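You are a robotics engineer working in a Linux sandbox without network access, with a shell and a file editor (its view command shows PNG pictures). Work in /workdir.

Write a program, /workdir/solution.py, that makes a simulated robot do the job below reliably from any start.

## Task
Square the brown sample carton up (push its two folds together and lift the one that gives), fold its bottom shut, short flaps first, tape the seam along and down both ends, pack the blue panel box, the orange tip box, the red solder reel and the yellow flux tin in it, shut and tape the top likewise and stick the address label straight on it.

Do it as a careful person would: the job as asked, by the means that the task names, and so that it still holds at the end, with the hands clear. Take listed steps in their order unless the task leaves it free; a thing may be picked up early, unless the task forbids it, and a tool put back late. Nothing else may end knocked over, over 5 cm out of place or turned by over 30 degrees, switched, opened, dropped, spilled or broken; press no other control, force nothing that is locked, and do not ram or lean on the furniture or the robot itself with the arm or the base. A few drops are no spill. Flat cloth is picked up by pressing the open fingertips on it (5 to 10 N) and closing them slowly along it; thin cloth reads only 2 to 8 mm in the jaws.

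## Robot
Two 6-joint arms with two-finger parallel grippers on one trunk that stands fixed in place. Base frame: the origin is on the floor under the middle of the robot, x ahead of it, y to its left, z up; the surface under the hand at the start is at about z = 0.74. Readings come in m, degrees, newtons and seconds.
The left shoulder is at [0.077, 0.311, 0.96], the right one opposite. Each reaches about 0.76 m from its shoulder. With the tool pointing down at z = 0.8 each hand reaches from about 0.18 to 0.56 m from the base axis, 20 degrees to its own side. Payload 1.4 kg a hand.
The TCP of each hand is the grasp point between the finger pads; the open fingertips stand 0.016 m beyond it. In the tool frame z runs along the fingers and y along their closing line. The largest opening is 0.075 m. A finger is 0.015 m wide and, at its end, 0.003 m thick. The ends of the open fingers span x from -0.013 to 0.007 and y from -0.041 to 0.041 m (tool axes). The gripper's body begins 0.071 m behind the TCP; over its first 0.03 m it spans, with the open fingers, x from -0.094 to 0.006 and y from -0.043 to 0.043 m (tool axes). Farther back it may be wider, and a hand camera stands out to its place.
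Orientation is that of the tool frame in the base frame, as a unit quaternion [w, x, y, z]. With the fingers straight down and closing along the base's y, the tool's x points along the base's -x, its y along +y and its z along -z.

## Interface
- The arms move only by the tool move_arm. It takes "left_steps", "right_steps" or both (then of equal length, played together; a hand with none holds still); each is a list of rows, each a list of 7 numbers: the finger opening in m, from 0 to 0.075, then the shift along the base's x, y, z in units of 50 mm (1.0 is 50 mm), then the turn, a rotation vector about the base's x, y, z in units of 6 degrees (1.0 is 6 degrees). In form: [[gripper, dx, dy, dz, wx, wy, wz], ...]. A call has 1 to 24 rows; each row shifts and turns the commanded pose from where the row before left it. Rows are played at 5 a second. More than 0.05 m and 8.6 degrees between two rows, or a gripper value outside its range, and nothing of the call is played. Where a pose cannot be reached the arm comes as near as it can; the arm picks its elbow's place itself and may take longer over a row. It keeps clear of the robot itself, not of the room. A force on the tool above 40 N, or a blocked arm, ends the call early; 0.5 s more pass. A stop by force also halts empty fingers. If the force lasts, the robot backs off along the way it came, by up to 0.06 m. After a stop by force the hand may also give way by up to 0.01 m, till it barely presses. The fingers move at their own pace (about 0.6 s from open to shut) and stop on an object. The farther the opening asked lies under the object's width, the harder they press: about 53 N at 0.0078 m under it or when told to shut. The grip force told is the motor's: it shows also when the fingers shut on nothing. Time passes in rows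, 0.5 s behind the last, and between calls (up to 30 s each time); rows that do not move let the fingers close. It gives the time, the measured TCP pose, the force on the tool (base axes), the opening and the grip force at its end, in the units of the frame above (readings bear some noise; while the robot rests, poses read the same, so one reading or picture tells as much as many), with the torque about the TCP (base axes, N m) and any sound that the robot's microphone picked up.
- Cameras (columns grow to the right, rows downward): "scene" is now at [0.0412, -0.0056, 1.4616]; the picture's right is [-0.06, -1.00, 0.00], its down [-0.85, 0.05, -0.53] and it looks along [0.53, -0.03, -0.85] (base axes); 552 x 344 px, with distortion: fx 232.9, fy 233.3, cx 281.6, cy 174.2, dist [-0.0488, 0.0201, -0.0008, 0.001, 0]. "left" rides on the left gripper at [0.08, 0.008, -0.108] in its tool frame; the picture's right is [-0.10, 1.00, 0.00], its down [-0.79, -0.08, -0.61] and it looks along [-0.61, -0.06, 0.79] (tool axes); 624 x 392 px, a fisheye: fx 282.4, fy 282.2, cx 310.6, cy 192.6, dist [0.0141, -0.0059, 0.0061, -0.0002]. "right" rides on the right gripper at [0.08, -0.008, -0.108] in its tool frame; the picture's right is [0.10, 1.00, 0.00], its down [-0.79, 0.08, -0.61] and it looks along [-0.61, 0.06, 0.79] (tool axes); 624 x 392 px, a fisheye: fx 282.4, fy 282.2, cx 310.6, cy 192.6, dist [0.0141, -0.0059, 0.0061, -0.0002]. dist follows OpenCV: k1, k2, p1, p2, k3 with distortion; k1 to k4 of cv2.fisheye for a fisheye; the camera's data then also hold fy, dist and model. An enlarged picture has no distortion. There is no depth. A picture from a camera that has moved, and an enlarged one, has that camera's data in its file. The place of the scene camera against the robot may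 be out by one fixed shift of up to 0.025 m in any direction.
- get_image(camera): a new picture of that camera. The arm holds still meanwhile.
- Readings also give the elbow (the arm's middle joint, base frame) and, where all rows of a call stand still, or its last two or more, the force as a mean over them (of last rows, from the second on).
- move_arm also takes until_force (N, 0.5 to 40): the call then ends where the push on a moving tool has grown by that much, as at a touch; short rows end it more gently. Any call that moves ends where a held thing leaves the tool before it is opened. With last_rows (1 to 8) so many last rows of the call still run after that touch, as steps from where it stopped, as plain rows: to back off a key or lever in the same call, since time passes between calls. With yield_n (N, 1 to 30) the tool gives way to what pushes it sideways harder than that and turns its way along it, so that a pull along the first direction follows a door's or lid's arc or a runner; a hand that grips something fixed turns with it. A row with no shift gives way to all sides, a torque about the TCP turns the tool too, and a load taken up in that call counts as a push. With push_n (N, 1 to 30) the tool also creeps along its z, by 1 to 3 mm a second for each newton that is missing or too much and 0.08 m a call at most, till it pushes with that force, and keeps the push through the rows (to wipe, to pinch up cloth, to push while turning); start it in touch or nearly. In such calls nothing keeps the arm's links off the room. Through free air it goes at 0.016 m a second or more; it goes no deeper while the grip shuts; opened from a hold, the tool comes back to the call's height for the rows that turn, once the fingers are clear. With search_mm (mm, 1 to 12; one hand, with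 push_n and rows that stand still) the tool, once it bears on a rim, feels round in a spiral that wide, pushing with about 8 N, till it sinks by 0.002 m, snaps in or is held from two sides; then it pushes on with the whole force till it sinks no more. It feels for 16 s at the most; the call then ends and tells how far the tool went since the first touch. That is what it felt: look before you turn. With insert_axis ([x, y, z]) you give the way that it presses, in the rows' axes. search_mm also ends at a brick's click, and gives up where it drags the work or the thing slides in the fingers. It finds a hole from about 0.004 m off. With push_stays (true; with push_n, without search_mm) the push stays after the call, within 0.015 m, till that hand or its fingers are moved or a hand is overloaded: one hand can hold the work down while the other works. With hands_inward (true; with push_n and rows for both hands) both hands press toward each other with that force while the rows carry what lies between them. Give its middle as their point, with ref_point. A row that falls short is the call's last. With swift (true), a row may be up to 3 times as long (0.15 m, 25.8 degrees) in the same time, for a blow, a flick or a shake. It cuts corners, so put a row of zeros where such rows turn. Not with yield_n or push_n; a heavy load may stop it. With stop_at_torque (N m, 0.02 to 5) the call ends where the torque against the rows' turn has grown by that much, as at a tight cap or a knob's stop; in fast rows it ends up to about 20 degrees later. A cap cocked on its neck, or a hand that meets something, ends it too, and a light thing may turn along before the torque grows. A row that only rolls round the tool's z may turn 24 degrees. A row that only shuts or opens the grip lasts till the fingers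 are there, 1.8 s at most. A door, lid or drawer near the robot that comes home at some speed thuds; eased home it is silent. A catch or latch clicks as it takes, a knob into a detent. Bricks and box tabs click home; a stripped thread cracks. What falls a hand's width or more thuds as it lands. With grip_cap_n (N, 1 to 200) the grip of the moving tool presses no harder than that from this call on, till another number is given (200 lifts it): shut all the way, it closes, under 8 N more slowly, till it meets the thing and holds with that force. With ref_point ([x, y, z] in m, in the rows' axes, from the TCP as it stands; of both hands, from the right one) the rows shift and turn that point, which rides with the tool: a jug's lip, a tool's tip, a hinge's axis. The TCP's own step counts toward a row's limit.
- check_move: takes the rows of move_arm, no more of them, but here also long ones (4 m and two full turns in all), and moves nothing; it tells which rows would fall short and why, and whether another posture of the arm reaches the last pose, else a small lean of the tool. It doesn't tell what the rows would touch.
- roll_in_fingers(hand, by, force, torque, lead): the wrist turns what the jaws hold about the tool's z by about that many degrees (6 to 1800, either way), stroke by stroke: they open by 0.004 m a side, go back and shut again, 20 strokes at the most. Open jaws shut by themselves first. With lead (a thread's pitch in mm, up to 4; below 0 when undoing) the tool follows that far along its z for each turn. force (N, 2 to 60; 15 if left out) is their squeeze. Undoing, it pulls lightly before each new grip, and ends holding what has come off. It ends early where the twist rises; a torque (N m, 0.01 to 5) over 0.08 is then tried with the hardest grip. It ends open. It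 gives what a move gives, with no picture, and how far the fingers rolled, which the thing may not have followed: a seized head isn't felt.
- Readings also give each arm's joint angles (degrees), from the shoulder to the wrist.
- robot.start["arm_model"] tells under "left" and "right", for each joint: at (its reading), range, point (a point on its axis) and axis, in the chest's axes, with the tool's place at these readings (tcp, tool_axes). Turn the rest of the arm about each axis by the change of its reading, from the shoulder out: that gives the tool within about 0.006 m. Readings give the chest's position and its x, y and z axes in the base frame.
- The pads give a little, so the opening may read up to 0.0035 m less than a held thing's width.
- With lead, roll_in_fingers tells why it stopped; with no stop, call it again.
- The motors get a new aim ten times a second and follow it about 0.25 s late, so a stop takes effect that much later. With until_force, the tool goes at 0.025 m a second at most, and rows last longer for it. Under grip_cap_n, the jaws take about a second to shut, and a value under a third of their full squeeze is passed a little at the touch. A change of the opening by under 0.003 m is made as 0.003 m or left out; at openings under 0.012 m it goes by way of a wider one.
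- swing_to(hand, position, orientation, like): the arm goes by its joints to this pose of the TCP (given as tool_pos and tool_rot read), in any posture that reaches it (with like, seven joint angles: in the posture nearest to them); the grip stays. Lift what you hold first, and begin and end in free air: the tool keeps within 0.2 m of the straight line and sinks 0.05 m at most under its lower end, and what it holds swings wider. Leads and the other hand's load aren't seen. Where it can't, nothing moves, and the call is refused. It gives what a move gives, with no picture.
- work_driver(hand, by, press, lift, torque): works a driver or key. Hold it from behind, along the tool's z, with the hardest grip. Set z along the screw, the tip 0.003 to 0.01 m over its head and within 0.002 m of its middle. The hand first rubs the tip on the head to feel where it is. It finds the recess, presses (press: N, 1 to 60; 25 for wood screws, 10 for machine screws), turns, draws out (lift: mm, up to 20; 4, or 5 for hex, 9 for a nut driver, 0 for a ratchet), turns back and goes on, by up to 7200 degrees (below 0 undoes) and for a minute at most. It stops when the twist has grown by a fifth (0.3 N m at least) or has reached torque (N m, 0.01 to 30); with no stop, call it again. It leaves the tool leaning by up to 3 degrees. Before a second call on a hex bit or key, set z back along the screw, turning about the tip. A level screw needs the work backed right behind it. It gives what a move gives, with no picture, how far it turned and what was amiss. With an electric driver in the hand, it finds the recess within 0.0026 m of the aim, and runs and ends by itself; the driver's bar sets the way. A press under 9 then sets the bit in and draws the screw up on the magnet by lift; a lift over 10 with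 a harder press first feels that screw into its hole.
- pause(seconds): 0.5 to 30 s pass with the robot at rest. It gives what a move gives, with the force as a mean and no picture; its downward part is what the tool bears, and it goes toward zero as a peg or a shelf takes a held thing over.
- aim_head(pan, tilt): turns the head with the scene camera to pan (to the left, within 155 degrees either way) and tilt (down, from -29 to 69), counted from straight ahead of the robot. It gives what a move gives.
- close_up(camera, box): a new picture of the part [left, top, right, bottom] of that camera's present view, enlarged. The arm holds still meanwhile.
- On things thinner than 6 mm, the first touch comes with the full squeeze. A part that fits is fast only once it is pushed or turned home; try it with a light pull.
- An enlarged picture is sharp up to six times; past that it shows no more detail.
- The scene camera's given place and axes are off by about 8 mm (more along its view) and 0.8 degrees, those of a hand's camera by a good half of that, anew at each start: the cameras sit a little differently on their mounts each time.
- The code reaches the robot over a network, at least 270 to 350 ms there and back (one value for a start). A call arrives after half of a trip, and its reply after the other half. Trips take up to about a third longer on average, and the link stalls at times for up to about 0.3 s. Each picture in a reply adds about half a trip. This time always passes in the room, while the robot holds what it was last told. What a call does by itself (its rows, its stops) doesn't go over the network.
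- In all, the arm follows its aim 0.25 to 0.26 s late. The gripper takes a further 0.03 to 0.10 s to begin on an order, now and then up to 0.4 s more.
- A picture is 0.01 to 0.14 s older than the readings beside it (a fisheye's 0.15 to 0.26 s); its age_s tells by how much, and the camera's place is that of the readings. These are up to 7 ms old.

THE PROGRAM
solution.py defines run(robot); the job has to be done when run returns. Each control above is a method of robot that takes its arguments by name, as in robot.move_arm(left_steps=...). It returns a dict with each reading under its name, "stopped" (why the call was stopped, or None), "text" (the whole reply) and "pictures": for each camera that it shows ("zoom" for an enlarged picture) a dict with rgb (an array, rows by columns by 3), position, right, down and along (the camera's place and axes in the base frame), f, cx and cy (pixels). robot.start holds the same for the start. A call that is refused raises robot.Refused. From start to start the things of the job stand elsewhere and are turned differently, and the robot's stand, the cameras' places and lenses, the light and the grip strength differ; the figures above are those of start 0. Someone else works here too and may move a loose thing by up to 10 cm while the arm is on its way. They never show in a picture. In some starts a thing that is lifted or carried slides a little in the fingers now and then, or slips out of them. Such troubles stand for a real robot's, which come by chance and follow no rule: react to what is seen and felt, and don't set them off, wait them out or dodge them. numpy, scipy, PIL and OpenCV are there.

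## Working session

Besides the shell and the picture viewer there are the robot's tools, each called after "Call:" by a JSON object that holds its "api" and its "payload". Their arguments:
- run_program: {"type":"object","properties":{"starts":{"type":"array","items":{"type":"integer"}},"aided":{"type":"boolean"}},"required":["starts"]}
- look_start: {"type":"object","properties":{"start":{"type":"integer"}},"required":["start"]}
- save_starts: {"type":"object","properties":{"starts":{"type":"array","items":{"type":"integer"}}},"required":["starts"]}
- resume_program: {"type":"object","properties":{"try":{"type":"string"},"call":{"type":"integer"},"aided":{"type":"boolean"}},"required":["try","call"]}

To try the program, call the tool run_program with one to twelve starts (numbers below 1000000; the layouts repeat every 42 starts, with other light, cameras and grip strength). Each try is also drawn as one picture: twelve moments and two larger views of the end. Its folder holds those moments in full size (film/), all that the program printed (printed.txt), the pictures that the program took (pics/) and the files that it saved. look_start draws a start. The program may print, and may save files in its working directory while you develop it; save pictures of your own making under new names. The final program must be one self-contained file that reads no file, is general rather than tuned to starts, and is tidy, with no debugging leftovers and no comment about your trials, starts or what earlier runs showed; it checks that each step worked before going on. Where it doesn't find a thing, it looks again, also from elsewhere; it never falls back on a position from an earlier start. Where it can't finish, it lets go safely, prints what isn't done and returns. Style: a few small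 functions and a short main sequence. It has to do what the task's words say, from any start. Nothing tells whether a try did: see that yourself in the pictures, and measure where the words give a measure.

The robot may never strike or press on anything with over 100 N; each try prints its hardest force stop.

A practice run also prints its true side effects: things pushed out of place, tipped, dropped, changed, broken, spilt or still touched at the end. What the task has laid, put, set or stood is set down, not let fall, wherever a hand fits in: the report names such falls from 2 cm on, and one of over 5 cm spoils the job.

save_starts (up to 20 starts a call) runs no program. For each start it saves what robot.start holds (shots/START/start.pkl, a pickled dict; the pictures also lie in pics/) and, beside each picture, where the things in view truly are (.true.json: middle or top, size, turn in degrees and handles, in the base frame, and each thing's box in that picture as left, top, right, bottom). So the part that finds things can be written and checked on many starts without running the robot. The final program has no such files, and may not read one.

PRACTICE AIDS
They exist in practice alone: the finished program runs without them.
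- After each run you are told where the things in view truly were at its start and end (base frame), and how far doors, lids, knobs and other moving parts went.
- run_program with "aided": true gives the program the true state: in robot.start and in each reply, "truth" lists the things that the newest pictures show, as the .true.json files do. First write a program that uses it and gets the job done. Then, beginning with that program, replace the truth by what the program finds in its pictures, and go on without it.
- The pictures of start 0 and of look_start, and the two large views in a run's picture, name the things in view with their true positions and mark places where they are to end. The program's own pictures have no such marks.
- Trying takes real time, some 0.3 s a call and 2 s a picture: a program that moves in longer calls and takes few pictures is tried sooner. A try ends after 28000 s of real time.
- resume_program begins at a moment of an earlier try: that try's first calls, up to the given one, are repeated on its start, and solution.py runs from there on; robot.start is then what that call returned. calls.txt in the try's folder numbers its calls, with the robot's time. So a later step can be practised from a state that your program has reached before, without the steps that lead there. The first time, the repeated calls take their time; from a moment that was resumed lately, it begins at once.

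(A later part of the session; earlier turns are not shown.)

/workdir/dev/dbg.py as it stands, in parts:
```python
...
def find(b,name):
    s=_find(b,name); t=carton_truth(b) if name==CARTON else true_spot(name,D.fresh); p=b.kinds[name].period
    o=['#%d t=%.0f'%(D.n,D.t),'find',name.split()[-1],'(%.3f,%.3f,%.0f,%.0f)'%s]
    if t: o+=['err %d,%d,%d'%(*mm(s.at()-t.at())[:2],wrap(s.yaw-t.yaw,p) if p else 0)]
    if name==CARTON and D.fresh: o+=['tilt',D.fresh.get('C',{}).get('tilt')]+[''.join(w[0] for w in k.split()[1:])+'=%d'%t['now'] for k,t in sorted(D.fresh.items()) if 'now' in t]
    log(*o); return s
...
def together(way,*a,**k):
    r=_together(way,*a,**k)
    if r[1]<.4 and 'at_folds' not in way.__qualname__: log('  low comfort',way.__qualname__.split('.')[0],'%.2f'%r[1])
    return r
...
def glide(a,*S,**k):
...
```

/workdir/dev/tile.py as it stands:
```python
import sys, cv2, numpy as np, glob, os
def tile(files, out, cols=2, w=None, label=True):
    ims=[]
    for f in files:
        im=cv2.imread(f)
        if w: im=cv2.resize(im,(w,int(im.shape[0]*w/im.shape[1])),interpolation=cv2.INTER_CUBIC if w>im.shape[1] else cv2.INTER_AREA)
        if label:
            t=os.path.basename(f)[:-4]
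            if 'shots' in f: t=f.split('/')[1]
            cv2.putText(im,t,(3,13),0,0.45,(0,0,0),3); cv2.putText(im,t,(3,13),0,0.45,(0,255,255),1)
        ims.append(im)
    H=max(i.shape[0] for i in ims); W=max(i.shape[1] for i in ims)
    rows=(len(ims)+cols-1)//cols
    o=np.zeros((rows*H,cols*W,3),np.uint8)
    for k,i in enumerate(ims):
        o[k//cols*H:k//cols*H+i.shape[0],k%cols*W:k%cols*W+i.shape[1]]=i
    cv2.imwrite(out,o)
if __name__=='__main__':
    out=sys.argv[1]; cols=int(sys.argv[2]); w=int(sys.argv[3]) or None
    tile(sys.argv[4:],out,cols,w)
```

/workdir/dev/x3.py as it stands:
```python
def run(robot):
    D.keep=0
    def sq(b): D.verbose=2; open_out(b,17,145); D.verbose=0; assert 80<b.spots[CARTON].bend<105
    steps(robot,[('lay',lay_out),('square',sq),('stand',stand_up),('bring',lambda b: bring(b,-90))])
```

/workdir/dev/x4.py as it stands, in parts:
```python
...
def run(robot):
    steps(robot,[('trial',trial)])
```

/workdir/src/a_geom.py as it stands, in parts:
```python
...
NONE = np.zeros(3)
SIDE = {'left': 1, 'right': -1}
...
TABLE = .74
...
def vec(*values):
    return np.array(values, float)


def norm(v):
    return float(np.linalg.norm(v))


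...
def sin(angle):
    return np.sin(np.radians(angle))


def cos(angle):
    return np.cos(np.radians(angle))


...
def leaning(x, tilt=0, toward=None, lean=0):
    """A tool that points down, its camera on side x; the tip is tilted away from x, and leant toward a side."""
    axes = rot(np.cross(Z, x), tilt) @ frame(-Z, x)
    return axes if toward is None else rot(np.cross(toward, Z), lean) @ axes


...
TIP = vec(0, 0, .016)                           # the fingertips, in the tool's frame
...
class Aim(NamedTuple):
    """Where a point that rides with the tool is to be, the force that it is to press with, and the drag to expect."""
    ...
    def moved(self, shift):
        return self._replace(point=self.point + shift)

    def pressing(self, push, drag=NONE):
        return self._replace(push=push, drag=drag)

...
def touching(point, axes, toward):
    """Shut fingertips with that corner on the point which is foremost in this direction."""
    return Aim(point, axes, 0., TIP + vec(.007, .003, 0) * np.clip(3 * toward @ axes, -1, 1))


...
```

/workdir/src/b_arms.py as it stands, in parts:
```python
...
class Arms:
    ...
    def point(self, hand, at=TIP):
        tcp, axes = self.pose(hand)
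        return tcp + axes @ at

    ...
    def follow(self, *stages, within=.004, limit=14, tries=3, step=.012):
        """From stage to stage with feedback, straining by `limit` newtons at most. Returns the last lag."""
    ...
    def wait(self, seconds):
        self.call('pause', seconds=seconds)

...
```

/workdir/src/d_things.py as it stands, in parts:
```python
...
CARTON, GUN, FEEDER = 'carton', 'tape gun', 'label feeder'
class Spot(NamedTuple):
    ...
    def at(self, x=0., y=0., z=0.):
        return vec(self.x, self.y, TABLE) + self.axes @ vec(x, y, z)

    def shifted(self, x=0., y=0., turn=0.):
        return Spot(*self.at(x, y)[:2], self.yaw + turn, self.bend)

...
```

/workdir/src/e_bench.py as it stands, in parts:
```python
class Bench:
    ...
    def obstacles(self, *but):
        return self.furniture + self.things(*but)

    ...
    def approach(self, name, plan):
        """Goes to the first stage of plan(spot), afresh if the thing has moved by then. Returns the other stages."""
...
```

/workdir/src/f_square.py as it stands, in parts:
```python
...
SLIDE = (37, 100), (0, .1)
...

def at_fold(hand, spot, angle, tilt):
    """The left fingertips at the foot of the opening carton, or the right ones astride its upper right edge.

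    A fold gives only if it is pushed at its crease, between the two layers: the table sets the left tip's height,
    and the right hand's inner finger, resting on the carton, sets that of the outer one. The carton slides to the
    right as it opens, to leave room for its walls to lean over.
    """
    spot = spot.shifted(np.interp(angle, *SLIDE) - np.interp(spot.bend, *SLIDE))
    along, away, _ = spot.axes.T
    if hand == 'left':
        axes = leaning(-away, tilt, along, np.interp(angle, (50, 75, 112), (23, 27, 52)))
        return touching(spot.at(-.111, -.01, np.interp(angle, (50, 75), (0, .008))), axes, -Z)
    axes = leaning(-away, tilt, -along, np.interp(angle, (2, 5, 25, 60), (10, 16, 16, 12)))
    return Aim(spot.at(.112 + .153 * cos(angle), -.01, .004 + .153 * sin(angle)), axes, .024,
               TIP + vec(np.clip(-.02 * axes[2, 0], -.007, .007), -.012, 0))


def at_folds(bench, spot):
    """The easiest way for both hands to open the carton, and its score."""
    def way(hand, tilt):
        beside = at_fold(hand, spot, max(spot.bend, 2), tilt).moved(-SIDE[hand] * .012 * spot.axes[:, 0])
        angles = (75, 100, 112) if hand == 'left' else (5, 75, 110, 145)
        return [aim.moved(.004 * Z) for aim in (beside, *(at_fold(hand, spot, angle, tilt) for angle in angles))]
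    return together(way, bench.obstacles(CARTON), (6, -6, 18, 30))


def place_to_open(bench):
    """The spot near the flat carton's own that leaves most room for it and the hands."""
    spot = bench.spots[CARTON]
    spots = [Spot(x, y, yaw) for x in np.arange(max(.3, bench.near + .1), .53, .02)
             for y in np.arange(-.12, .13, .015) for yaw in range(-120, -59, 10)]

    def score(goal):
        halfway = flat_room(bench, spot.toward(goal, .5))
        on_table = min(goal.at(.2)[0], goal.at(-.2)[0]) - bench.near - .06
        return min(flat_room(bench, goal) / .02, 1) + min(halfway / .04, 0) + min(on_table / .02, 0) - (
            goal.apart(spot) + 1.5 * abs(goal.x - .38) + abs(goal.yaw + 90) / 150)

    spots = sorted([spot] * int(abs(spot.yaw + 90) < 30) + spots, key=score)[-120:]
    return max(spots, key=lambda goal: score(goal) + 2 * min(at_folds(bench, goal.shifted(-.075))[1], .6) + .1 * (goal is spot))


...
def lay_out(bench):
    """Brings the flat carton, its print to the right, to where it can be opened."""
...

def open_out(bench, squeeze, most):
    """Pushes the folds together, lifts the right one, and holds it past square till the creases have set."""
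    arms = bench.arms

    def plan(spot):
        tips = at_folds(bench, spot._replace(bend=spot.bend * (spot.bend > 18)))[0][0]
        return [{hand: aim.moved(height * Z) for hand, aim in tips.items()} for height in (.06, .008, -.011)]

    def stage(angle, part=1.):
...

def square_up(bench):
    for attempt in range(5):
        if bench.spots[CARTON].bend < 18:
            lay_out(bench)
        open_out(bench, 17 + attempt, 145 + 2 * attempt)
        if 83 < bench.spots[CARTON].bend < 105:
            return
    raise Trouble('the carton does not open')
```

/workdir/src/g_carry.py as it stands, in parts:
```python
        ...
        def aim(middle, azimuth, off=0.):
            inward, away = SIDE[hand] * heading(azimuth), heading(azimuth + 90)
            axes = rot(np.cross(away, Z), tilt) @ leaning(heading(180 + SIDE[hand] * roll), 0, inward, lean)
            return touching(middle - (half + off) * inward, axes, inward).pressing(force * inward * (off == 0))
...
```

Call:
{"api": "run_program", "payload": {"starts": [61,103], "aided": true}}

```text
start 61: the program ran to its end; ended at 387 s after 260 calls; force stops 0; side effects: so gun was pushed out of place; picture: runs/057_start61/film.png
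truly, at the start (base frame, m): brown sample carton middle [0.315, 0.086, 0.742], turned -87.0 degrees; blue panel box middle [0.452, 0.382, 0.759], turned -2.0 degrees; brown sample carton inside top [0.273, 0.083, 0.818], turned -87.0 degrees; orange tip box middle [0.612, -0.425, 0.752], turned -87.0 degrees; red solder reel middle [0.562, 0.427, 0.756], turned -39.0 degrees; yellow flux tin middle [0.624, -0.252, 0.755], turned 19.0 degrees; address label middle [0.296, 0.338, 0.815], turned -98.0 degrees; brown sample carton back bottom flap middle [0.238, -0.069, 0.751], turned to 0.0 degrees (shut 90.0, open 0.0); brown sample carton back wall middle [0.324, -0.064, 0.751], turned to 178.0 degrees (shut 90.0, open 0.0); brown sample carton back top flap middle [0.41, -0.058, 0.751], turned to 0.0 degrees (shut 90.0, open 0.0); brown sample carton front bottom flap middle [0.229, 0.081, 0.742], turned to 0.0 degrees (shut 90.0, open 0.0); brown sample carton left bottom flap middle [0.231, 0.116, 0.748], turned to 0.0 degrees (shut 90.0, open 0.0); brown sample carton left wall middle [0.313, 0.121, 0.748], turned to 2.0 degrees (shut 90.0, open 0.0); label feeder middle [0.329, 0.334, 0.777], turned -98.0 degrees; brown sample carton front top flap middle [0.401, 0.091, 0.742], turned to 0.0 degrees (shut 90.0, open 0.0); red tape gun middle [0.369, -0.256, 0.769], turned 10.0 degrees
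truly, at the end (base frame, m): brown sample carton middle [0.374, 0.005, 0.742], turned -87.0 degrees; blue panel box middle [0.452, 0.382, 0.759], turned -2.0 degrees; brown sample carton inside top [0.332, 0.003, 0.818], turned -87.0 degrees; orange tip box middle [0.612, -0.425, 0.752], turned -87.0 degrees; red solder reel middle [0.562, 0.427, 0.756], turned -39.0 degrees; yellow flux tin middle [0.624, -0.252, 0.755], turned 19.0 degrees; address label middle [0.296, 0.338, 0.815], turned -98.0 degrees; brown sample carton right wall middle [0.384, -0.18, 0.744], turned to 2.0 degrees (shut 90.0, open 0.0); brown sample carton right bottom flap middle [0.302, -0.184, 0.744], turned to -0.0 degrees (shut 90.0, open 0.0); brown sample carton back wall middle [0.383, -0.145, 0.751], turned to 178.0 degrees (shut 90.0, open 0.0); brown sample carton back bottom flap middle [0.296, -0.149, 0.751], turned to 0.0 degrees (shut 90.0, open 0.0); brown sample carton left wall middle [0.372, 0.04, 0.748], turned to 2.0 degrees (shut 90.0, open 0.0); brown sample carton back top flap middle [0.469, -0.14, 0.751], turned to 0.0 degrees (shut 90.0, open 0.0); red tape gun middle [0.365, -0.389, 0.769], turned -16.0 degrees; label feeder middle [0.329, 0.334, 0.777], turned -98.0 degrees; brown sample carton left bottom flap middle [0.29, 0.036, 0.748], turned to 0.0 degrees (shut 90.0, open 0.0)
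truly, parts that move: brown sample carton back bottom flap turns from 90 (shut) to 0 (open) degrees: 0 at the start, 0 to 0 on the way, 0 at the end; brown sample carton back wall turns from 90 (shut) to 0 (open) degrees: 178 at the start, 174.8 to 178 on the way, 178 at the end; brown sample carton back top flap turns from 90 (shut) to 0 (open) degrees: 0 at the start, 0 to 0 on the way, 0 at the end; brown sample carton front bottom flap turns from 90 (shut) to 0 (open) degrees: 0 at the start, 0 to 0.1 on the way, 0.1 at the end; brown sample carton left bottom flap turns from 90 (shut) to 0 (open) degrees: 0 at the start, 0 to 0 on the way, 0 at the end; brown sample carton left wall turns from 90 (shut) to 0 (open) degrees: 2 at the start, 2 to 5.2 on the way, 2 at the end; brown sample carton front top flap turns from 90 (shut) to 0 (open) degrees: 0 at the start, 0 to 0.1 on the way, 0.1 at the end; brown sample carton left top flap turns from 90 (shut) to 0 (open) degrees: 0 at the start, 0 to 0 on the way, 0 at the end

start 103: the program ran to its end; ended at 376 s after 258 calls; force stops 2, the hardest at 40 N; side effects: so gun was pushed out of place; picture: runs/057_start103/film.png
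truly, at the start (base frame, m): brown sample carton middle [0.315, 0.086, 0.742], turned -87.0 degrees; blue panel box middle [0.452, 0.382, 0.759], turned -2.0 degrees; brown sample carton inside top [0.273, 0.083, 0.818], turned -87.0 degrees; orange tip box middle [0.612, -0.425, 0.752], turned -87.0 degrees; red solder reel middle [0.562, 0.427, 0.756], turned -39.0 degrees; yellow flux tin middle [0.624, -0.252, 0.755], turned 19.0 degrees; address label middle [0.296, 0.338, 0.815], turned -98.0 degrees; label feeder middle [0.329, 0.334, 0.777], turned -98.0 degrees; brown sample carton left wall middle [0.313, 0.121, 0.748], turned to 2.0 degrees (shut 90.0, open 0.0); brown sample carton left top flap middle [0.395, 0.126, 0.748], turned to 0.0 degrees (shut 90.0, open 0.0); brown sample carton left bottom flap middle [0.231, 0.116, 0.748], turned to 0.0 degrees (shut 90.0, open 0.0); red tape gun middle [0.369, -0.256, 0.769], turned 10.0 degrees; brown sample carton front top flap middle [0.401, 0.091, 0.742], turned to 0.0 degrees (shut 90.0, open 0.0); brown sample carton front bottom flap middle [0.229, 0.081, 0.742], turned to 0.0 degrees (shut 90.0, open 0.0); brown sample carton back wall middle [0.324, -0.064, 0.751], turned to 178.0 degrees (shut 90.0, open 0.0); brown sample carton back top flap middle [0.41, -0.058, 0.751], turned to 0.0 degrees (shut 90.0, open 0.0)
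truly, at the end (base frame, m): brown sample carton middle [0.374, 0.045, 0.742], turned -87.0 degrees; blue panel box middle [0.452, 0.382, 0.759], turned -2.0 degrees; brown sample carton inside top [0.332, 0.042, 0.818], turned -87.0 degrees; orange tip box middle [0.612, -0.425, 0.752], turned -87.0 degrees; red solder reel middle [0.562, 0.427, 0.756], turned -39.0 degrees; yellow flux tin middle [0.624, -0.252, 0.755], turned 19.0 degrees; address label middle [0.296, 0.338, 0.815], turned -98.0 degrees; brown sample carton left wall middle [0.373, 0.08, 0.748], turned to 2.0 degrees (shut 90.0, open 0.0); brown sample carton right wall middle [0.385, -0.14, 0.744], turned to 2.0 degrees (shut 90.0, open 0.0); brown sample carton left bottom flap middle [0.29, 0.075, 0.748], turned to 0.0 degrees (shut 90.0, open 0.0); brown sample carton left top flap middle [0.455, 0.084, 0.748], turned to 0.0 degrees (shut 90.0, open 0.0); brown sample carton right bottom flap middle [0.302, -0.144, 0.744], turned to 0.0 degrees (shut 90.0, open 0.0); red tape gun middle [0.366, -0.395, 0.769], turned -14.0 degrees; brown sample carton back wall middle [0.383, -0.105, 0.751], turned to 178.0 degrees (shut 90.0, open 0.0); brown sample carton right top flap middle [0.467, -0.135, 0.744], turned to -0.0 degrees (shut 90.0, open 0.0); brown sample carton front bottom flap middle [0.288, 0.04, 0.742], turned to 0.2 degrees (shut 90.0, open 0.0)
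truly, parts that move: brown sample carton left wall turns from 90 (shut) to 0 (open) degrees: 2 at the start, 2 to 5.5 on the way, 2 at the end; brown sample carton left top flap turns from 90 (shut) to 0 (open) degrees: 0 at the start, 0 to 0 on the way, 0 at the end; brown sample carton left bottom flap turns from 90 (shut) to 0 (open) degrees: 0 at the start, 0 to 0 on the way, 0 at the end; brown sample carton front top flap turns from 90 (shut) to 0 (open) degrees: 0 at the start, 0 to 0 on the way, 0 at the end; brown sample carton front bottom flap turns from 90 (shut) to 0 (open) degrees: 0 at the start, 0 to 0.2 on the way, 0.2 at the end; brown sample carton back wall turns from 90 (shut) to 0 (open) degrees: 178 at the start, 174.5 to 178 on the way, 178 at the end; brown sample carton back top flap turns from 90 (shut) to 0 (open) degrees: 0 at the start, 0 to 0 on the way, 0 at the end; brown sample carton right bottom flap turns from 90 (shut) to 0 (open) degrees: -0 at the start, -0 to 0.1 on the way, 0 at the end
```

```bash
cd /workdir && for d in runs/057*; do cat $d/log.txt | grep -v find | cut -c1-220; done; ls runs/057_start61/pics | wc -l
```

```text
[ 0.0091 -0.0273 -0.0168  0.0108 -0.0047  0.0112] edges [ 182  655  624 -572]
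== survey  call 30  t=44
  ! 44 move_arm ['stopped in row 3 (right hand): the force on the tool passed its limit at 40 N']
TRIAL 24 pad 14 9 dz 3 SLIP 6 308 [28, 20]
  ! 65 move_arm ['stopped in row 6 (right hand): the force on the tool passed its limit at 40 N']
TRIAL 24 pad 14 11 dz 0 SLIP 6 308 [28, 19]
  low comfort drag_flat 0.39
  low comfort drag_flat -1.03
TRIAL 24 pad 14 7 dz 1 |9N 2.2 t1 |12N 4.1 t0 355 [24, 14]
TRIAL 24 out 28 9 dz -1 |9N 2.1 t1 |12N 5.4 t0 354 [24, 28]
TRIAL 24 out 28 11.5 dz 0 |-0N 2.0 t0 SLIP 9 289 [31, 36]
TRIAL 24 out 28 7 dz 0 SLIP 6 313 [28, 33]
  low comfort drag_flat -0.58
  low comfort drag_flat -3.04
TRIAL 24 out -8 5 dz 0 |10N 2.0 t1 |13N 2.0 t1 |15N 2.0 t1 |18N 4.8 t0 355 [24, -7]
TRIAL 30 out -8 5 dz 1 |10N 2.0 t1 |13N 4.0 t0 361 [29, -7]
TRIAL 30 pad 14 9 dz 0 |11N 2.1 t0 |12N 4.3 t0 358 [30, 14]
TRIAL 17 pad 14 9 dz 0 |9N 2.0 t1 |12N 5.5 t0 354 [17, 14]
== trial  call 258  t=376
real 373 sim 376 calls 258
[ 0.0073 -0.012  -0.0105  0.0236  0.0033  0.0046] edges [ 186  666  626 -566]
== survey  call 30  t=46
TRIAL 24 pad 14 9 dz 0 |9N 2.2 t0 |12N 4.4 t0 357 [23, 14]
TRIAL 24 pad 14 11 dz 1 SLIP 6 309 [28, 19]
TRIAL 24 pad 14 7 dz 0 |10N 2.0 t1 |12N 4.9 t0 354 [23, 15]
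TRIAL 24 out 28 9 dz -1 |10N 2.0 t1 |12N 5.2 t0 354 [24, 28]
TRIAL 24 out 28 11.5 dz 0 |0N 2.0 t0 SLIP 9 288 [32, 35]
TRIAL 24 out 28 7 dz -2 |10N 2.0 t1 |12N 2.0 t1 |14N 2.0 t2 |20N 2.0 t2 |23N 2.0 t2 346 [24, 29]
  low comfort drag_flat 0.05
TRIAL 24 out -8 5 dz -1 |10N 2.0 t1 |12N 2.0 t1 |16N 4.6 t0 357 [23, -7]
TRIAL 30 out -8 5 dz 1 |10N 2.0 t1 |13N 2.0 t1 |15N 3.9 t0 360 [29, -7]
TRIAL 30 pad 14 9 dz 0 |10N 2.3 t1 |12N 4.4 t0 359 [29, 14]
TRIAL 17 pad 14 9 dz 2 |-0N 2.0 t0 SLIP 9 279 [25, 22]
== trial  call 260  t=387
real 381 sim 387 calls 260
120
```

```bash
cd /workdir && ls runs/057_start61/pics | grep png | tr '\n' ' ' | cut -c1-900; python3 - <<'EOF'
import json,glob
o=[]
for f in sorted(glob.glob('/workdir/runs/057_start61/pics/*zoom*.json')):
    j=json.load(open(f))
    if j['position'][2]<1.1: o.append(f[:-5]+'.png')
print(o)
import subprocess
subprocess.run(['python3','/workdir/dev/tile.py','/workdir/view/a.png','2','560',*o[:4]])
EOF
```

```text
000_left.png 000_right.png 000_scene.png 005_scene.png 006_scene.png 010_zoom.png 014_zoom.png 018_zoom.png 021_zoom.png 025_zoom.png 029_scene.png 030_zoom.png 031_zoom.png 032_zoom.png 033_zoom.png 034_zoom.png 035_zoom.png 036_zoom.png 037_zoom.png 041_zoom.png 045_zoom.png 046_zoom.png 066_zoom.png 067_zoom.png 071_zoom.png 074_zoom.png 077_zoom.png 092_zoom.png 113_zoom.png 117_zoom.png 119_zoom.png 135_zoom.png 136_zoom.png 140_zoom.png 143_zoom.png 146_zoom.png 163_zoom.png 164_zoom.png 167_zoom.png 169_zoom.png 188_zoom.png 191_zoom.png 195_zoom.png 198_zoom.png 201_zoom.png 206_zoom.png 208_zoom.png 209_zoom.png 227_zoom.png 230_zoom.png 233_zoom.png 236_zoom.png 252_zoom.png 255_zoom.png 258_zoom.png 260_zoom.png 277_zoom.png 280_zoom.png 282_zoom.png 297_zoom.png 
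['/workdir/runs/057_start61/pics/066_zoom.png', '/workdir/runs/057_start61/pics/067_zoom.png', '/workdir/runs/057_start61/pics/135_zoom.png', '/workdir/runs/057_start61/pics/136_zoom.png', '/workdir/runs/057_start61/pics/163_zoom.png', '/workdir/runs/057_start61/pics/164_zoom.png']
```

View /workdir/view/a.png

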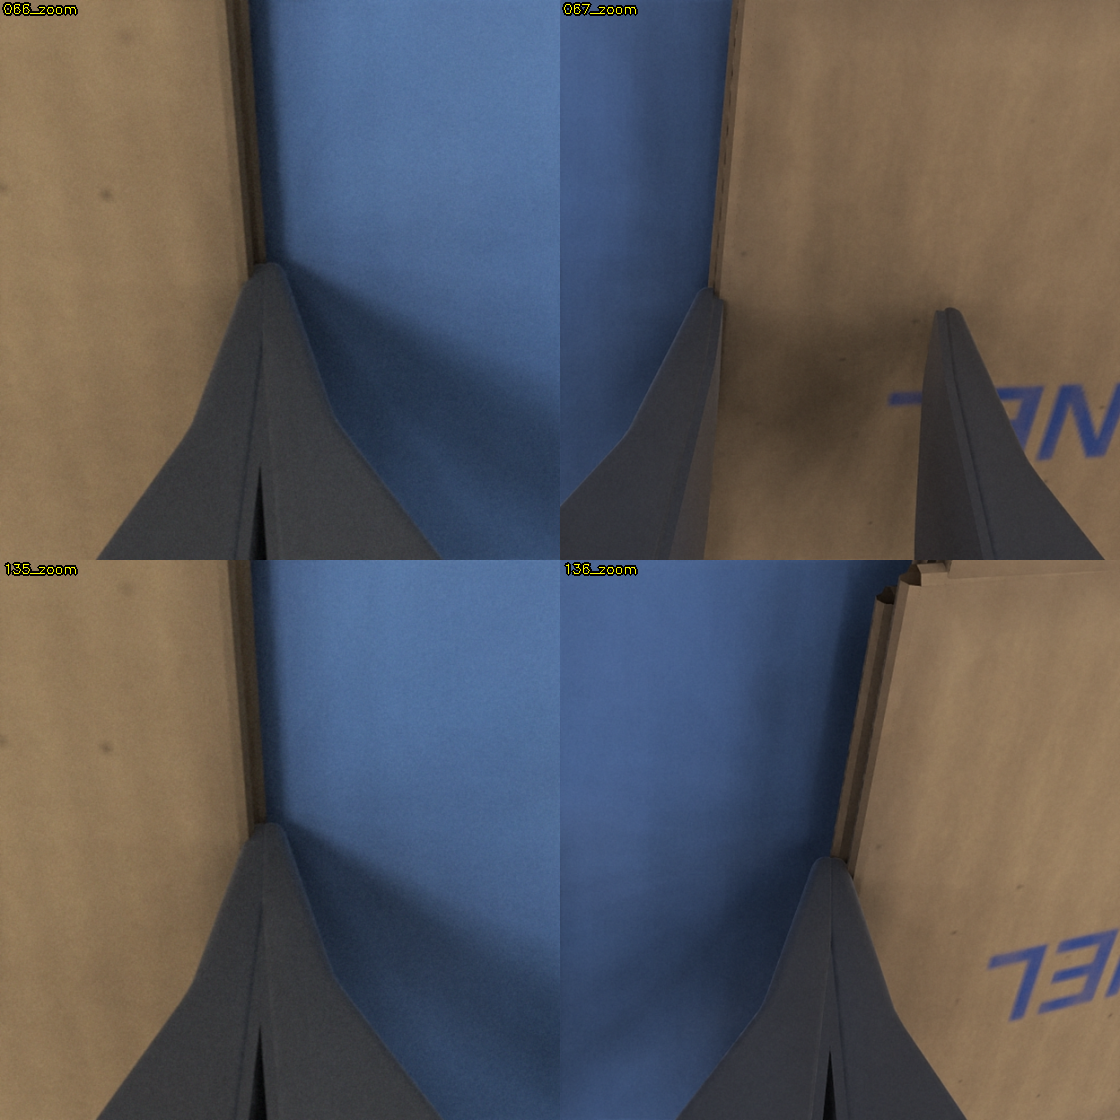

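```bash
cd /workdir && python3 - <<'EOF'
s=open('src/f_square.py').read()
old=s[s.index("def at_fold(hand"):s.index("def place_to_open(")]
new='''def at_fold(hand, spot, angle, tilt):
    """The left fingertips at the foot of the opening carton, or the right ones astride its upper right edge.

    The carton slides to the right as it opens, to leave room for its walls to lean over.
    """
    spot = spot.shifted(np.interp(angle, *SLIDE) - np.interp(spot.bend, *SLIDE))
    along, away, _ = spot.axes.T
    if hand == 'left':
        axes = leaning(-away, tilt, along, np.interp(angle, (50, 75, 112), (23, 27, 52)))
        return touching(spot.at(-.111, -.01, np.interp(angle, (50, 75), (0, .008))), axes, -Z)
    axes, width = leaning(-away, tilt, -along, 14), np.interp(angle, (37, 87), (.06, .028))
    return Aim(spot.at(.112 + .153 * cos(angle), -.01, .002 + .153 * sin(angle)), axes, width,
               TIP + vec(np.clip(-.02 * axes[2, 0], -.007, .007), -width / 2, 0))


def at_folds(bench, spot):
    """The easiest way for both hands to open the carton, and its score; it begins just beside the folds."""
    def way(hand, tilt):
        beside = at_fold(hand, spot, spot.bend, tilt).moved(-SIDE[hand] * .013 * spot.axes[:, 0])
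        angles = (75, 100, 112) if hand == 'left' else (75, 110, 145)
        return [aim.moved(.004 * Z) for aim in (beside, *(at_fold(hand, spot, angle, tilt) for angle in angles))]
    return together(way, bench.obstacles(CARTON), (6, -6, 18, 30))


'''
s=s.replace(old,new)
old=s[s.index("def open_out("):s.index("def square_up(")]
new='''def feel_folds(bench, higher):
    """Puts the fingertips on the folds, and returns a function that gives their aims as the carton opens.

    A flat carton gives only if it is pushed right at its creases, so their height is taken from the table by touch.
    """
    def plan(spot):
        tips = at_folds(bench, spot._replace(bend=spot.bend * (spot.bend > 18)))[0][0]
        return [{hand: aim.moved(height * Z) for hand, aim in tips.items()} for height in (.06, .01, -.013)]

    def stage(angle, part=1.):
        """The right hand presses along the wall that it lifts, and the left one bears that."""
        press = part * np.interp(angle, (10, 25, 50, 75, 100), (18, 13, 9, 5.5, 4))
        lift = part * np.interp(angle, (0, 55), (0, 4.5))
        push, drag = spot.axes @ vec(cos(angle), 0, sin(angle)) * -press, spot.axes @ vec(-sin(angle), 0, cos(angle)) * lift
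        left, right = (at_fold(hand, spot, angle, tilts[hand]).moved(rises[hand] * Z) for hand in SIDE)
        return {'left': left.pressing(-2 * Z * (angle < 60), (push + drag) * vec(-1, -1, 0)),
                'right': right.pressing(push, drag)}

    arms = bench.arms
    near, down = bench.approach(CARTON, plan)
    arms.follow(near, within=.003)
    arms.glide(down, step=.004)
    spot = bench.spots[CARTON]
    spot = bench.spots[CARTON] = spot._replace(bend=spot.bend if spot.bend > 18 else 2)
    along, away, _ = spot.axes.T
    tilts = {hand: np.degrees(np.arcsin(aim.axes[:, 2] @ away)) for hand, aim in down.items()}
    rises = {hand: arms.point(hand, aim.at)[2] - TABLE for hand, aim in down.items()}
    rises['right'] = rises['right'] + higher if spot.bend == 2 else -.006
    tips = stage(spot.bend, 0)
    arms.follow({'right': tips['right'].moved(.013 * along)}, within=.0015)
    arms.glide({hand: aim.moved(SIDE[hand] * .007 * along) for hand, aim in tips.items()}, step=.004)
    return stage


def open_out(bench, higher, most):
    """Pushes the folds together, lifts the right one, and holds it past square till the creases have set."""
    def slack(angle, part=1.):
        """Goes on to this angle, and tells how much farther apart the fingertips are than they should be."""
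        tips = stage(angle, part)
        if angle < 40:
            arms.glide(tips, step=.005)
        else:
            arms.follow(tips, within=.008, tries=2, step=.006)
        read = [arms.point(hand, aim.at) for hand, aim in tips.items()]
        return norm(read[0] - read[1]) - norm(tips['left'].point - tips['right'].point)

    def gives():
        if slack(spot.bend, .35) < -.032 or (held := slack(spot.bend, .65)) < -.04:
            return False
        return all(-.03 < slack(angle) - held < .011 + .025 * (angle > 40) for angle in
                   (5, 9, 16, 25, 37, 50, 63, 75, 87, 100, 112) if angle > spot.bend)

    arms, stage = bench.arms, feel_folds(bench, higher)
    spot = bench.spots[CARTON]
    if gives():
        foot = arms.aim['left'].pressing(NONE)
        arms.glide(*({'left': foot.moved(spot.axes @ shift)} for shift in ((-.04, 0, .04), (-.13, 0, .12), (-.2, 0, .2))))
        for angle in np.linspace(120, most, 4):
            arms.follow({'right': stage(angle)['right']}, within=.008, tries=2, step=.008)
        arms.wait(25)
        for angle in np.linspace(most - 12, 86, 5):
            arms.follow({'right': stage(angle, 0)['right']}, tries=1, step=.008)
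        arms.glide({'right': arms.aim['right'].moved(spot.axes @ vec(.01, 0, .04))})
        bench.spots[CARTON] = spot.shifted(SLIDE[1][1] - np.interp(spot.bend, *SLIDE))
    else:
        slackened = {hand: aim.pressing(NONE) for hand, aim in arms.aim.items()}
        arms.glide(*({hand: aim.moved(spot.axes @ vec(-SIDE[hand] * out, 0, up)) for hand, aim in slackened.items()}
                     for out, up in ((.005, 0), (.013, .01), (.013, .05))), step=.008)
    bench.find(CARTON)


'''
s=s.replace(old,new)
s=s.replace("""    for attempt in range(5):
        if bench.spots[CARTON].bend < 18:
            lay_out(bench)
        open_out(bench, 17 + attempt, 145 + 2 * attempt)""","""    for attempt, higher in enumerate((0, -.0015, .0015, -.003, .003, 0)):
        if bench.spots[CARTON].bend < 18:
            lay_out(bench)
        open_out(bench, higher, 145 + attempt)""")
open('src/f_square.py','w').write(s)
EOF
sed -i 's/open_out(b,17,145)/open_out(b,0,145)/' dev/x3.py; dev/mk dev/dbg.py dev/x3.py
```

```text
13:40:52
```

Call:
{"api": "run_program", "payload": {"starts": [0,1], "aided": true}}

```text
start 0: the program ran to its end; ended at 193 s after 113 calls; force stops 0; side effects: none; picture: runs/058_start0/film.png
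truly, at the start (base frame, m): brown sample carton middle [0.383, 0.045, 0.742], turned -84.0 degrees; blue panel box middle [0.605, 0.133, 0.759], turned -42.0 degrees; brown sample carton inside top [0.341, 0.041, 0.818], turned -84.0 degrees; orange tip box middle [0.675, -0.425, 0.752], turned 100.0 degrees; red solder reel middle [0.546, 0.259, 0.756], turned 84.0 degrees; yellow flux tin middle [0.498, -0.507, 0.755], turned 174.0 degrees; address label middle [0.324, 0.3, 0.815], turned -103.0 degrees; label feeder middle [0.356, 0.293, 0.777], turned -103.0 degrees; red tape gun middle [0.419, -0.306, 0.769], turned 10.0 degrees; brown sample carton right bottom flap middle [0.32, -0.148, 0.744], turned to -0.0 degrees (shut 90.0, open 0.0); brown sample carton back bottom flap middle [0.313, -0.113, 0.751], turned to 0.0 degrees (shut 90.0, open 0.0); brown sample carton right wall middle [0.402, -0.139, 0.744], turned to 2.0 degrees (shut 90.0, open 0.0)
truly, at the end (base frame, m): brown sample carton middle [0.383, -0.021, 0.742], turned -101.0 degrees; blue panel box middle [0.605, 0.133, 0.759], turned -42.0 degrees; brown sample carton inside top [0.341, -0.013, 0.818], turned -101.0 degrees; orange tip box middle [0.675, -0.425, 0.752], turned 100.0 degrees; red solder reel middle [0.546, 0.259, 0.756], turned 84.0 degrees; yellow flux tin middle [0.498, -0.507, 0.755], turned 174.0 degrees; address label middle [0.324, 0.3, 0.815], turned -103.0 degrees; brown sample carton right wall middle [0.361, -0.135, 0.818], turned to 86.1 degrees (shut 90.0, open 0.0); brown sample carton back wall middle [0.381, -0.03, 0.895], turned to 93.9 degrees (shut 90.0, open 0.0); brown sample carton right bottom flap middle [0.28, -0.12, 0.818], turned to 0.0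 degrees (shut 90.0, open 0.0); brown sample carton back bottom flap middle [0.296, -0.014, 0.895], turned to 0.0 degrees (shut 90.0, open 0.0); brown sample carton right top flap middle [0.442, -0.151, 0.818], turned to 0.0 degrees (shut 90.0, open 0.0); brown sample carton back top flap middle [0.466, -0.047, 0.895], turned to 0.0 degrees (shut 90.0, open 0.0); label feeder middle [0.356, 0.293, 0.777], turned -103.0 degrees; brown sample carton front bottom flap middle [0.298, -0.004, 0.742], turned to 0.2 degrees (shut 90.0, open 0.0); brown sample carton front top flap middle [0.467, -0.037, 0.742], turned to 0.1 degrees (shut 90.0, open 0.0)
truly, parts that move: brown sample carton right bottom flap turns from 90 (shut) to 0 (open) degrees: -0 at the start, -0 to -0 on the way, 0 at the end; brown sample carton back bottom flap turns from 90 (shut) to 0 (open) degrees: 0 at the start, 0 to 0 on the way, 0 at the end; brown sample carton right wall turns from 90 (shut) to 0 (open) degrees: 2 at the start, 2 to 135.1 on the way, 86.1 at the end; brown sample carton left bottom flap turns from 90 (shut) to 0 (open) degrees: 0 at the start, 0 to 0 on the way, 0 at the end; brown sample carton left wall turns from 90 (shut) to 0 (open) degrees: 2 at the start, 2 to 135.1 on the way, 88.2 at the end; brown sample carton back wall turns from 90 (shut) to 0 (open) degrees: 178 at the start, 45 to 178 on the way, 93.9 at the end; brown sample carton front bottom flap turns from 90 (shut) to 0 (open) degrees: 0 at the start, 0 to 0.2 on the way, 0.2 at the end; brown sample carton left top flap turns from 90 (shut) to 0 (open) degrees: 0 at the start, 0 to 0 on the way, 0 at the end

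start 1: the program ran to its end; ended at 135 s after 79 calls; force stops 4, the hardest at 40 N; side effects: so carton right is still touched; so carton back is still touched; so carton left is still touched; picture: runs/058_start1/film.png
truly, at the start (base frame, m): blue panel box middle [0.692, 0.183, 0.759], turned -10.0 degrees; brown sample carton inside top [0.463, 0.144, 0.818], turned -92.0 degrees; orange tip box middle [0.599, -0.431, 0.752], turned -138.0 degrees; red solder reel middle [0.619, 0.311, 0.756], turned 157.0 degrees; yellow flux tin middle [0.443, -0.392, 0.755], turned 170.0 degrees; address label middle [0.448, 0.335, 0.815], turned -90.0 degrees; brown sample carton back bottom flap middle [0.414, -0.005, 0.751], turned to 0.0 degrees (shut 90.0, open 0.0); brown sample carton back wall middle [0.501, -0.007, 0.751], turned to 178.0 degrees (shut 90.0, open 0.0); brown sample carton front bottom flap middle [0.419, 0.145, 0.742], turned to 0.0 degrees (shut 90.0, open 0.0); brown sample carton left bottom flap middle [0.424, 0.18, 0.748], turned to 0.0 degrees (shut 90.0, open 0.0); label feeder middle [0.481, 0.335, 0.777], turned -90.0 degrees; brown sample carton back top flap middle [0.587, -0.01, 0.751], turned to 0.0 degrees (shut 90.0, open 0.0); red tape gun middle [0.519, -0.256, 0.769], turned 10.0 degrees; brown sample carton left wall middle [0.506, 0.178, 0.748], turned to 2.0 degrees (shut 90.0, open 0.0); brown sample carton front top flap middle [0.592, 0.14, 0.742], turned to 0.0 degrees (shut 90.0, open 0.0)
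truly, at the end (base frame, m): brown sample carton middle [0.429, 0.046, 0.792], turned -81.0 degrees; blue panel box middle [0.692, 0.183, 0.759], turned -10.0 degrees; brown sample carton inside top [0.387, 0.041, 0.868], turned -81.0 degrees; orange tip box middle [0.599, -0.431, 0.752], turned -138.0 degrees; red solder reel middle [0.619, 0.311, 0.756], turned 157.0 degrees; yellow flux tin middle [0.443, -0.392, 0.755], turned 170.0 degrees; address label middle [0.448, 0.335, 0.815], turned -90.0 degrees; brown sample carton left wall middle [0.416, 0.13, 0.862], turned to 68.0 degrees (shut 90.0, open 0.0); brown sample carton right wall middle [0.451, -0.091, 0.865], turned to 68.0 degrees (shut 90.0, open 0.0); brown sample carton left bottom flap middle [0.334, 0.117, 0.863], turned to 0.0 degrees (shut 90.0, open 0.0); brown sample carton back wall middle [0.438, -0.007, 0.935], turned to 112.0 degrees (shut 90.0, open 0.0); brown sample carton right bottom flap middle [0.37, -0.104, 0.865], turned to 0.0 degrees (shut 90.0, open 0.0); brown sample carton left top flap middle [0.497, 0.143, 0.862], turned to 0.0 degrees (shut 90.0, open 0.0); brown sample carton back bottom flap middle [0.353, -0.02, 0.936], turned to 0.0 degrees (shut 90.0, open 0.0); brown sample carton right top flap middle [0.533, -0.077, 0.865], turned to 0.0 degrees (shut 90.0, open 0.0); brown sample carton back top flap middle [0.523, 0.007, 0.935], turned to 0.0 degrees (shut 90.0, open 0.0)
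truly, parts that move: brown sample carton back bottom flap turns from 90 (shut) to 0 (open) degrees: 0 at the start, 0 to 0 on the way, 0 at the end; brown sample carton back wall turns from 90 (shut) to 0 (open) degrees: 178 at the start, 112 to 178 on the way, 112 at the end; brown sample carton front bottom flap turns from 90 (shut) to 0 (open) degrees: 0 at the start, 0 to 1.1 on the way, 1.1 at the end; brown sample carton left bottom flap turns from 90 (shut) to 0 (open) degrees: 0 at the start, 0 to 0 on the way, 0 at the end; brown sample carton back top flap turns from 90 (shut) to 0 (open) degrees: 0 at the start, 0 to 0 on the way, 0 at the end; brown sample carton left wall turns from 90 (shut) to 0 (open) degrees: 2 at the start, 2 to 68 on the way, 68 at the end; brown sample carton front top flap turns from 90 (shut) to 0 (open) degrees: 0 at the start, 0 to 0.1 on the way, 0.1 at the end; brown sample carton left top flap turns from 90 (shut) to 0 (open) degrees: 0 at the start, 0 to 0 on the way, 0 at the end
```

```bash
cd /workdir && dev/lg 058 lay 70
```

```text
runs/058_start0
== lay call 41 t=75
#44 t=82 find carton (0.411,0.068,-100,-10) err 5,0,1 tilt 0 lw=2
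#46 L [1 1 1] [1 0 0] R [0 0 1] [-1 0 1] [406 68] -101.0 0 lw=2
#48 L [1 0 8] [-1 0 3] R [2 1 8] [-2 -1 10] [406 68] -101.0 0 lw=2
#50 R [-3 1 -3] [0 0 -3] [406 68] -101.0 0 lw=2
#52 R [0 0 -1] [0 0 -2] [406 68] -101.0 0 lw=2
#54 L [5 22 0] [1 6 6] R [3 -1 3] [-3 -2 1] [406 68] -101.0 0 lw=2
#56 L [2 -1 1] [3 6 2] R [7 9 4] [-1 -4 0] [407 69] -101.0 0 lw=2
#58 L [1 -3 1] [-3 11 2] R [8 11 5] [-2 -9 0] [407 70] -101.0 0 lw=2
#60 L [1 -5 2] [5 17 3] R [9 13 3] [-2 -16 0] [407 69] -101.0 0 lw=4
#62 L [1 -5 2] [3 17 3] R [9 12 3] [-2 -16 -2] [407 69] -101.0 0 lw=8
#64 L [1 -4 1] [7 13 3] R [7 12 2] [-2 -12 1] [407 69] -101.0 0 lw=15
#66 L [1 -3 1] [3 11 3] R [9 11 4] [-3 -12 2] [407 69] -101.0 0 lw=25
#68 L [1 -3 1] [5 11 2] R [9 12 6] [-4 -9 3] [407 69] -101.0 0 lw=39
#70 L [6 5 1] [3 8 3] R [9 24 6] [0 -5 2] [406 56] -101.0 0 lw=54
#72 L [2 -3 1] [1 9 2] R [7 11 2] [0 -5 5] [404 47] -101.0 0 lw=52
#74 L [-6 -6 -1] [-1 5 -1] R [-5 -10 -9] [-1 -6 3] [392 24] -101.0 1 lw=57
#76 L [-5 -6 0] [5 4 -2] R [-3 -1 -3] [-2 -4 4] [392 23] -101.0 1 lw=62
#78 L [-2 3 -5] [1 4 -3] R [0 -1 -5] [-1 -3 2] [392 13] -101.0 1 lw=71
#80 L [3 1 3] [-1 3 -1] R [0 0 -2] [0 -3 4] [392 -7] -102.0 3 lw=86
#82 L [1 0 1] [0 2 -2] R [2 2 0] [-1 -2 4] [387 -28] -102.0 3 lw=101
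#84 L [-1 -1 -1] [-2 0 -1] R [3 2 0] [-3 -1 5] [386 -30] -102.0 2 lw=114
#87 L [133 34 -68] [-6 -2 -1] [385 -31] -102.0 0 lw=112
#89 R [2 3 0] [-2 -2 4] [385 -31] -102.0 0 lw=120
#91 R [-2 -2 -5] [0 0 4] [382 -44] -102.0 0 lw=132
#93 R [-6 -18 4] [-2 -3 11] [381 -49] -102.0 0 lw=135
#95 R [-6 -17 4] [-1 -4 15] [381 -49] -102.0 0 lw=135
#97 R [1 -13 20] [-6 -8 24] [392 -33] -101.0 0 lw=135
#99 R [11 6 20] [-5 -7 24] [402 -14] -101.0 0 lw=135
#102 R [18 30 -1] [0 -1 2] [405 -9] -101.0 0 lw=135
#104 R [7 21 -1] [5 3 3] [392 -14] -98.0 0 lw=122
#106 R [1 8 1] [2 1 3] [387 -20] -99.0 0 lw=107
#108 R [1 -1 0] [2 1 5] [387 -20] -99.0 0 lw=94
#110 R [-1 -2 -1] [2 0 4] [386 -20] -99.0 0 lw=88
#112 R [-20 -10 -16] [-1 0 -2] [383 -21] -101.0 0
#113 t=192 find carton (0.388,0.003,-101,77) err 5,24,0 tilt 0
 def sq(b): D.verbose=2; open_out(b,0,145); D.verbose=0; assert 80<b.spots[CARTON].bend<105
 ^^^^^^^^^^^^^^^^^^^^^^^^^^^
AssertionError
real 163 sim 192 calls 113
runs/058_start1
== lay call 37 t=74
#40 t=81 find carton (0.420,0.103,-83,-7) err 4,-4,1 tilt 0 lw=2
#42 L [2 0 2] [0 0 1] R [2 0 2] [0 1 1] [416 107] -84.0 0 lw=2
#44 L [0 0 4] [-2 1 6] R [2 1 9] [-2 -1 6] [416 107] -84.0 1 lw=2
#46 R [-3 -1 1] [2 0 -1] [416 107] -84.0 0 lw=2
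#48 R [-1 0 1] [-2 0 1] [416 107] -84.0 0 lw=2
#50 L [-4 19 0] [-7 9 16] R [2 0 -2] [-1 0 0] [416 107] -84.0 0 lw=2
#52 L [-6 -2 1] [-4 7 8] R [-1 15 -1] [-1 -4 0] [414 102] -83.0 0 lw=2
#54 L [-6 -3 1] [-4 11 5] R [-1 17 0] [1 -9 0] [414 102] -83.0 0 lw=2
#56 L [-6 -7 2] [-5 15 3] R [-2 18 -4] [4 -13 -2] [414 100] -83.0 0 lw=3
#58 L [-6 -7 2] [-3 16 2] R [-2 16 -5] [4 -14 -1] [414 99] -83.0 0 lw=7
#60 L [-6 -8 1] [-3 14 2] R [-5 12 -9] [0 -13 0] [413 97] -84.0 0 lw=12
#62 L [-6 -8 1] [-1 10 2] R [-6 9 -8] [5 -9 1] [412 97] -84.0 0 lw=22
#64 L [-6 -7 1] [-1 9 2] R [-5 5 -9] [2 -10 2] [412 97] -84.0 0 lw=33
#66 L [-9 12 1] [-10 17 14] R [-8 22 -9] [3 -4 1] [413 95] -84.0 0 lw=48
#68 L [-9 11 1] [-9 18 13] R [-5 24 -8] [2 -2 2] [414 95] -83.0 0 lw=49
 ! 69 move_arm ['stopped in row 3 (left hand): the force on the tool passed its limit at 40 N']
#70 L [-12 33 -3] [-1 -1 1] R [-2 6 -22] [-3 -2 -1] [415 92] -83.0 2 lw=43
 ! 71 move_arm ['stopped in row 15 (left hand): the force on the tool passed its limit at 40 N']
#72 L [-11 17 -3] [1 0 1] R [7 -2 -13] [1 -2 1] [419 79] -81.0 2 lw=46
 ! 73 move_arm ['stopped in row 9 (left hand): the force on the tool passed its limit at 40 N']
#74 L [-13 35 -7] [0 1 0] R [4 -13 -23] [0 0 0] [418 77] -82.0 2 lw=46
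 ! 75 move_arm ['stopped in row 10 (left hand): the force on the tool passed its limit at 40 N']
#76 L [-13 34 -7] [0 0 1] R [-1 -8 -19] [1 -2 1] [419 76] -82.0 2 lw=50
#78 L [-1 -9 -9] [2 1 -4] R [6 13 -2] [0 -2 -1] [429 46] -81.0 1 lw=67
#79 t=134 find carton (0.451,0.051,-78,65) err 22,5,3 tilt 1 lw=68
 def sq(b): D.verbose=2; open_out(b,0,145); D.verbose=0; assert 80<b.spots[CARTON].bend<105
 ^^^^^^^^^^^^^^^^^^^^^^^^^^^
AssertionError
real 111 sim 134 calls 79
```

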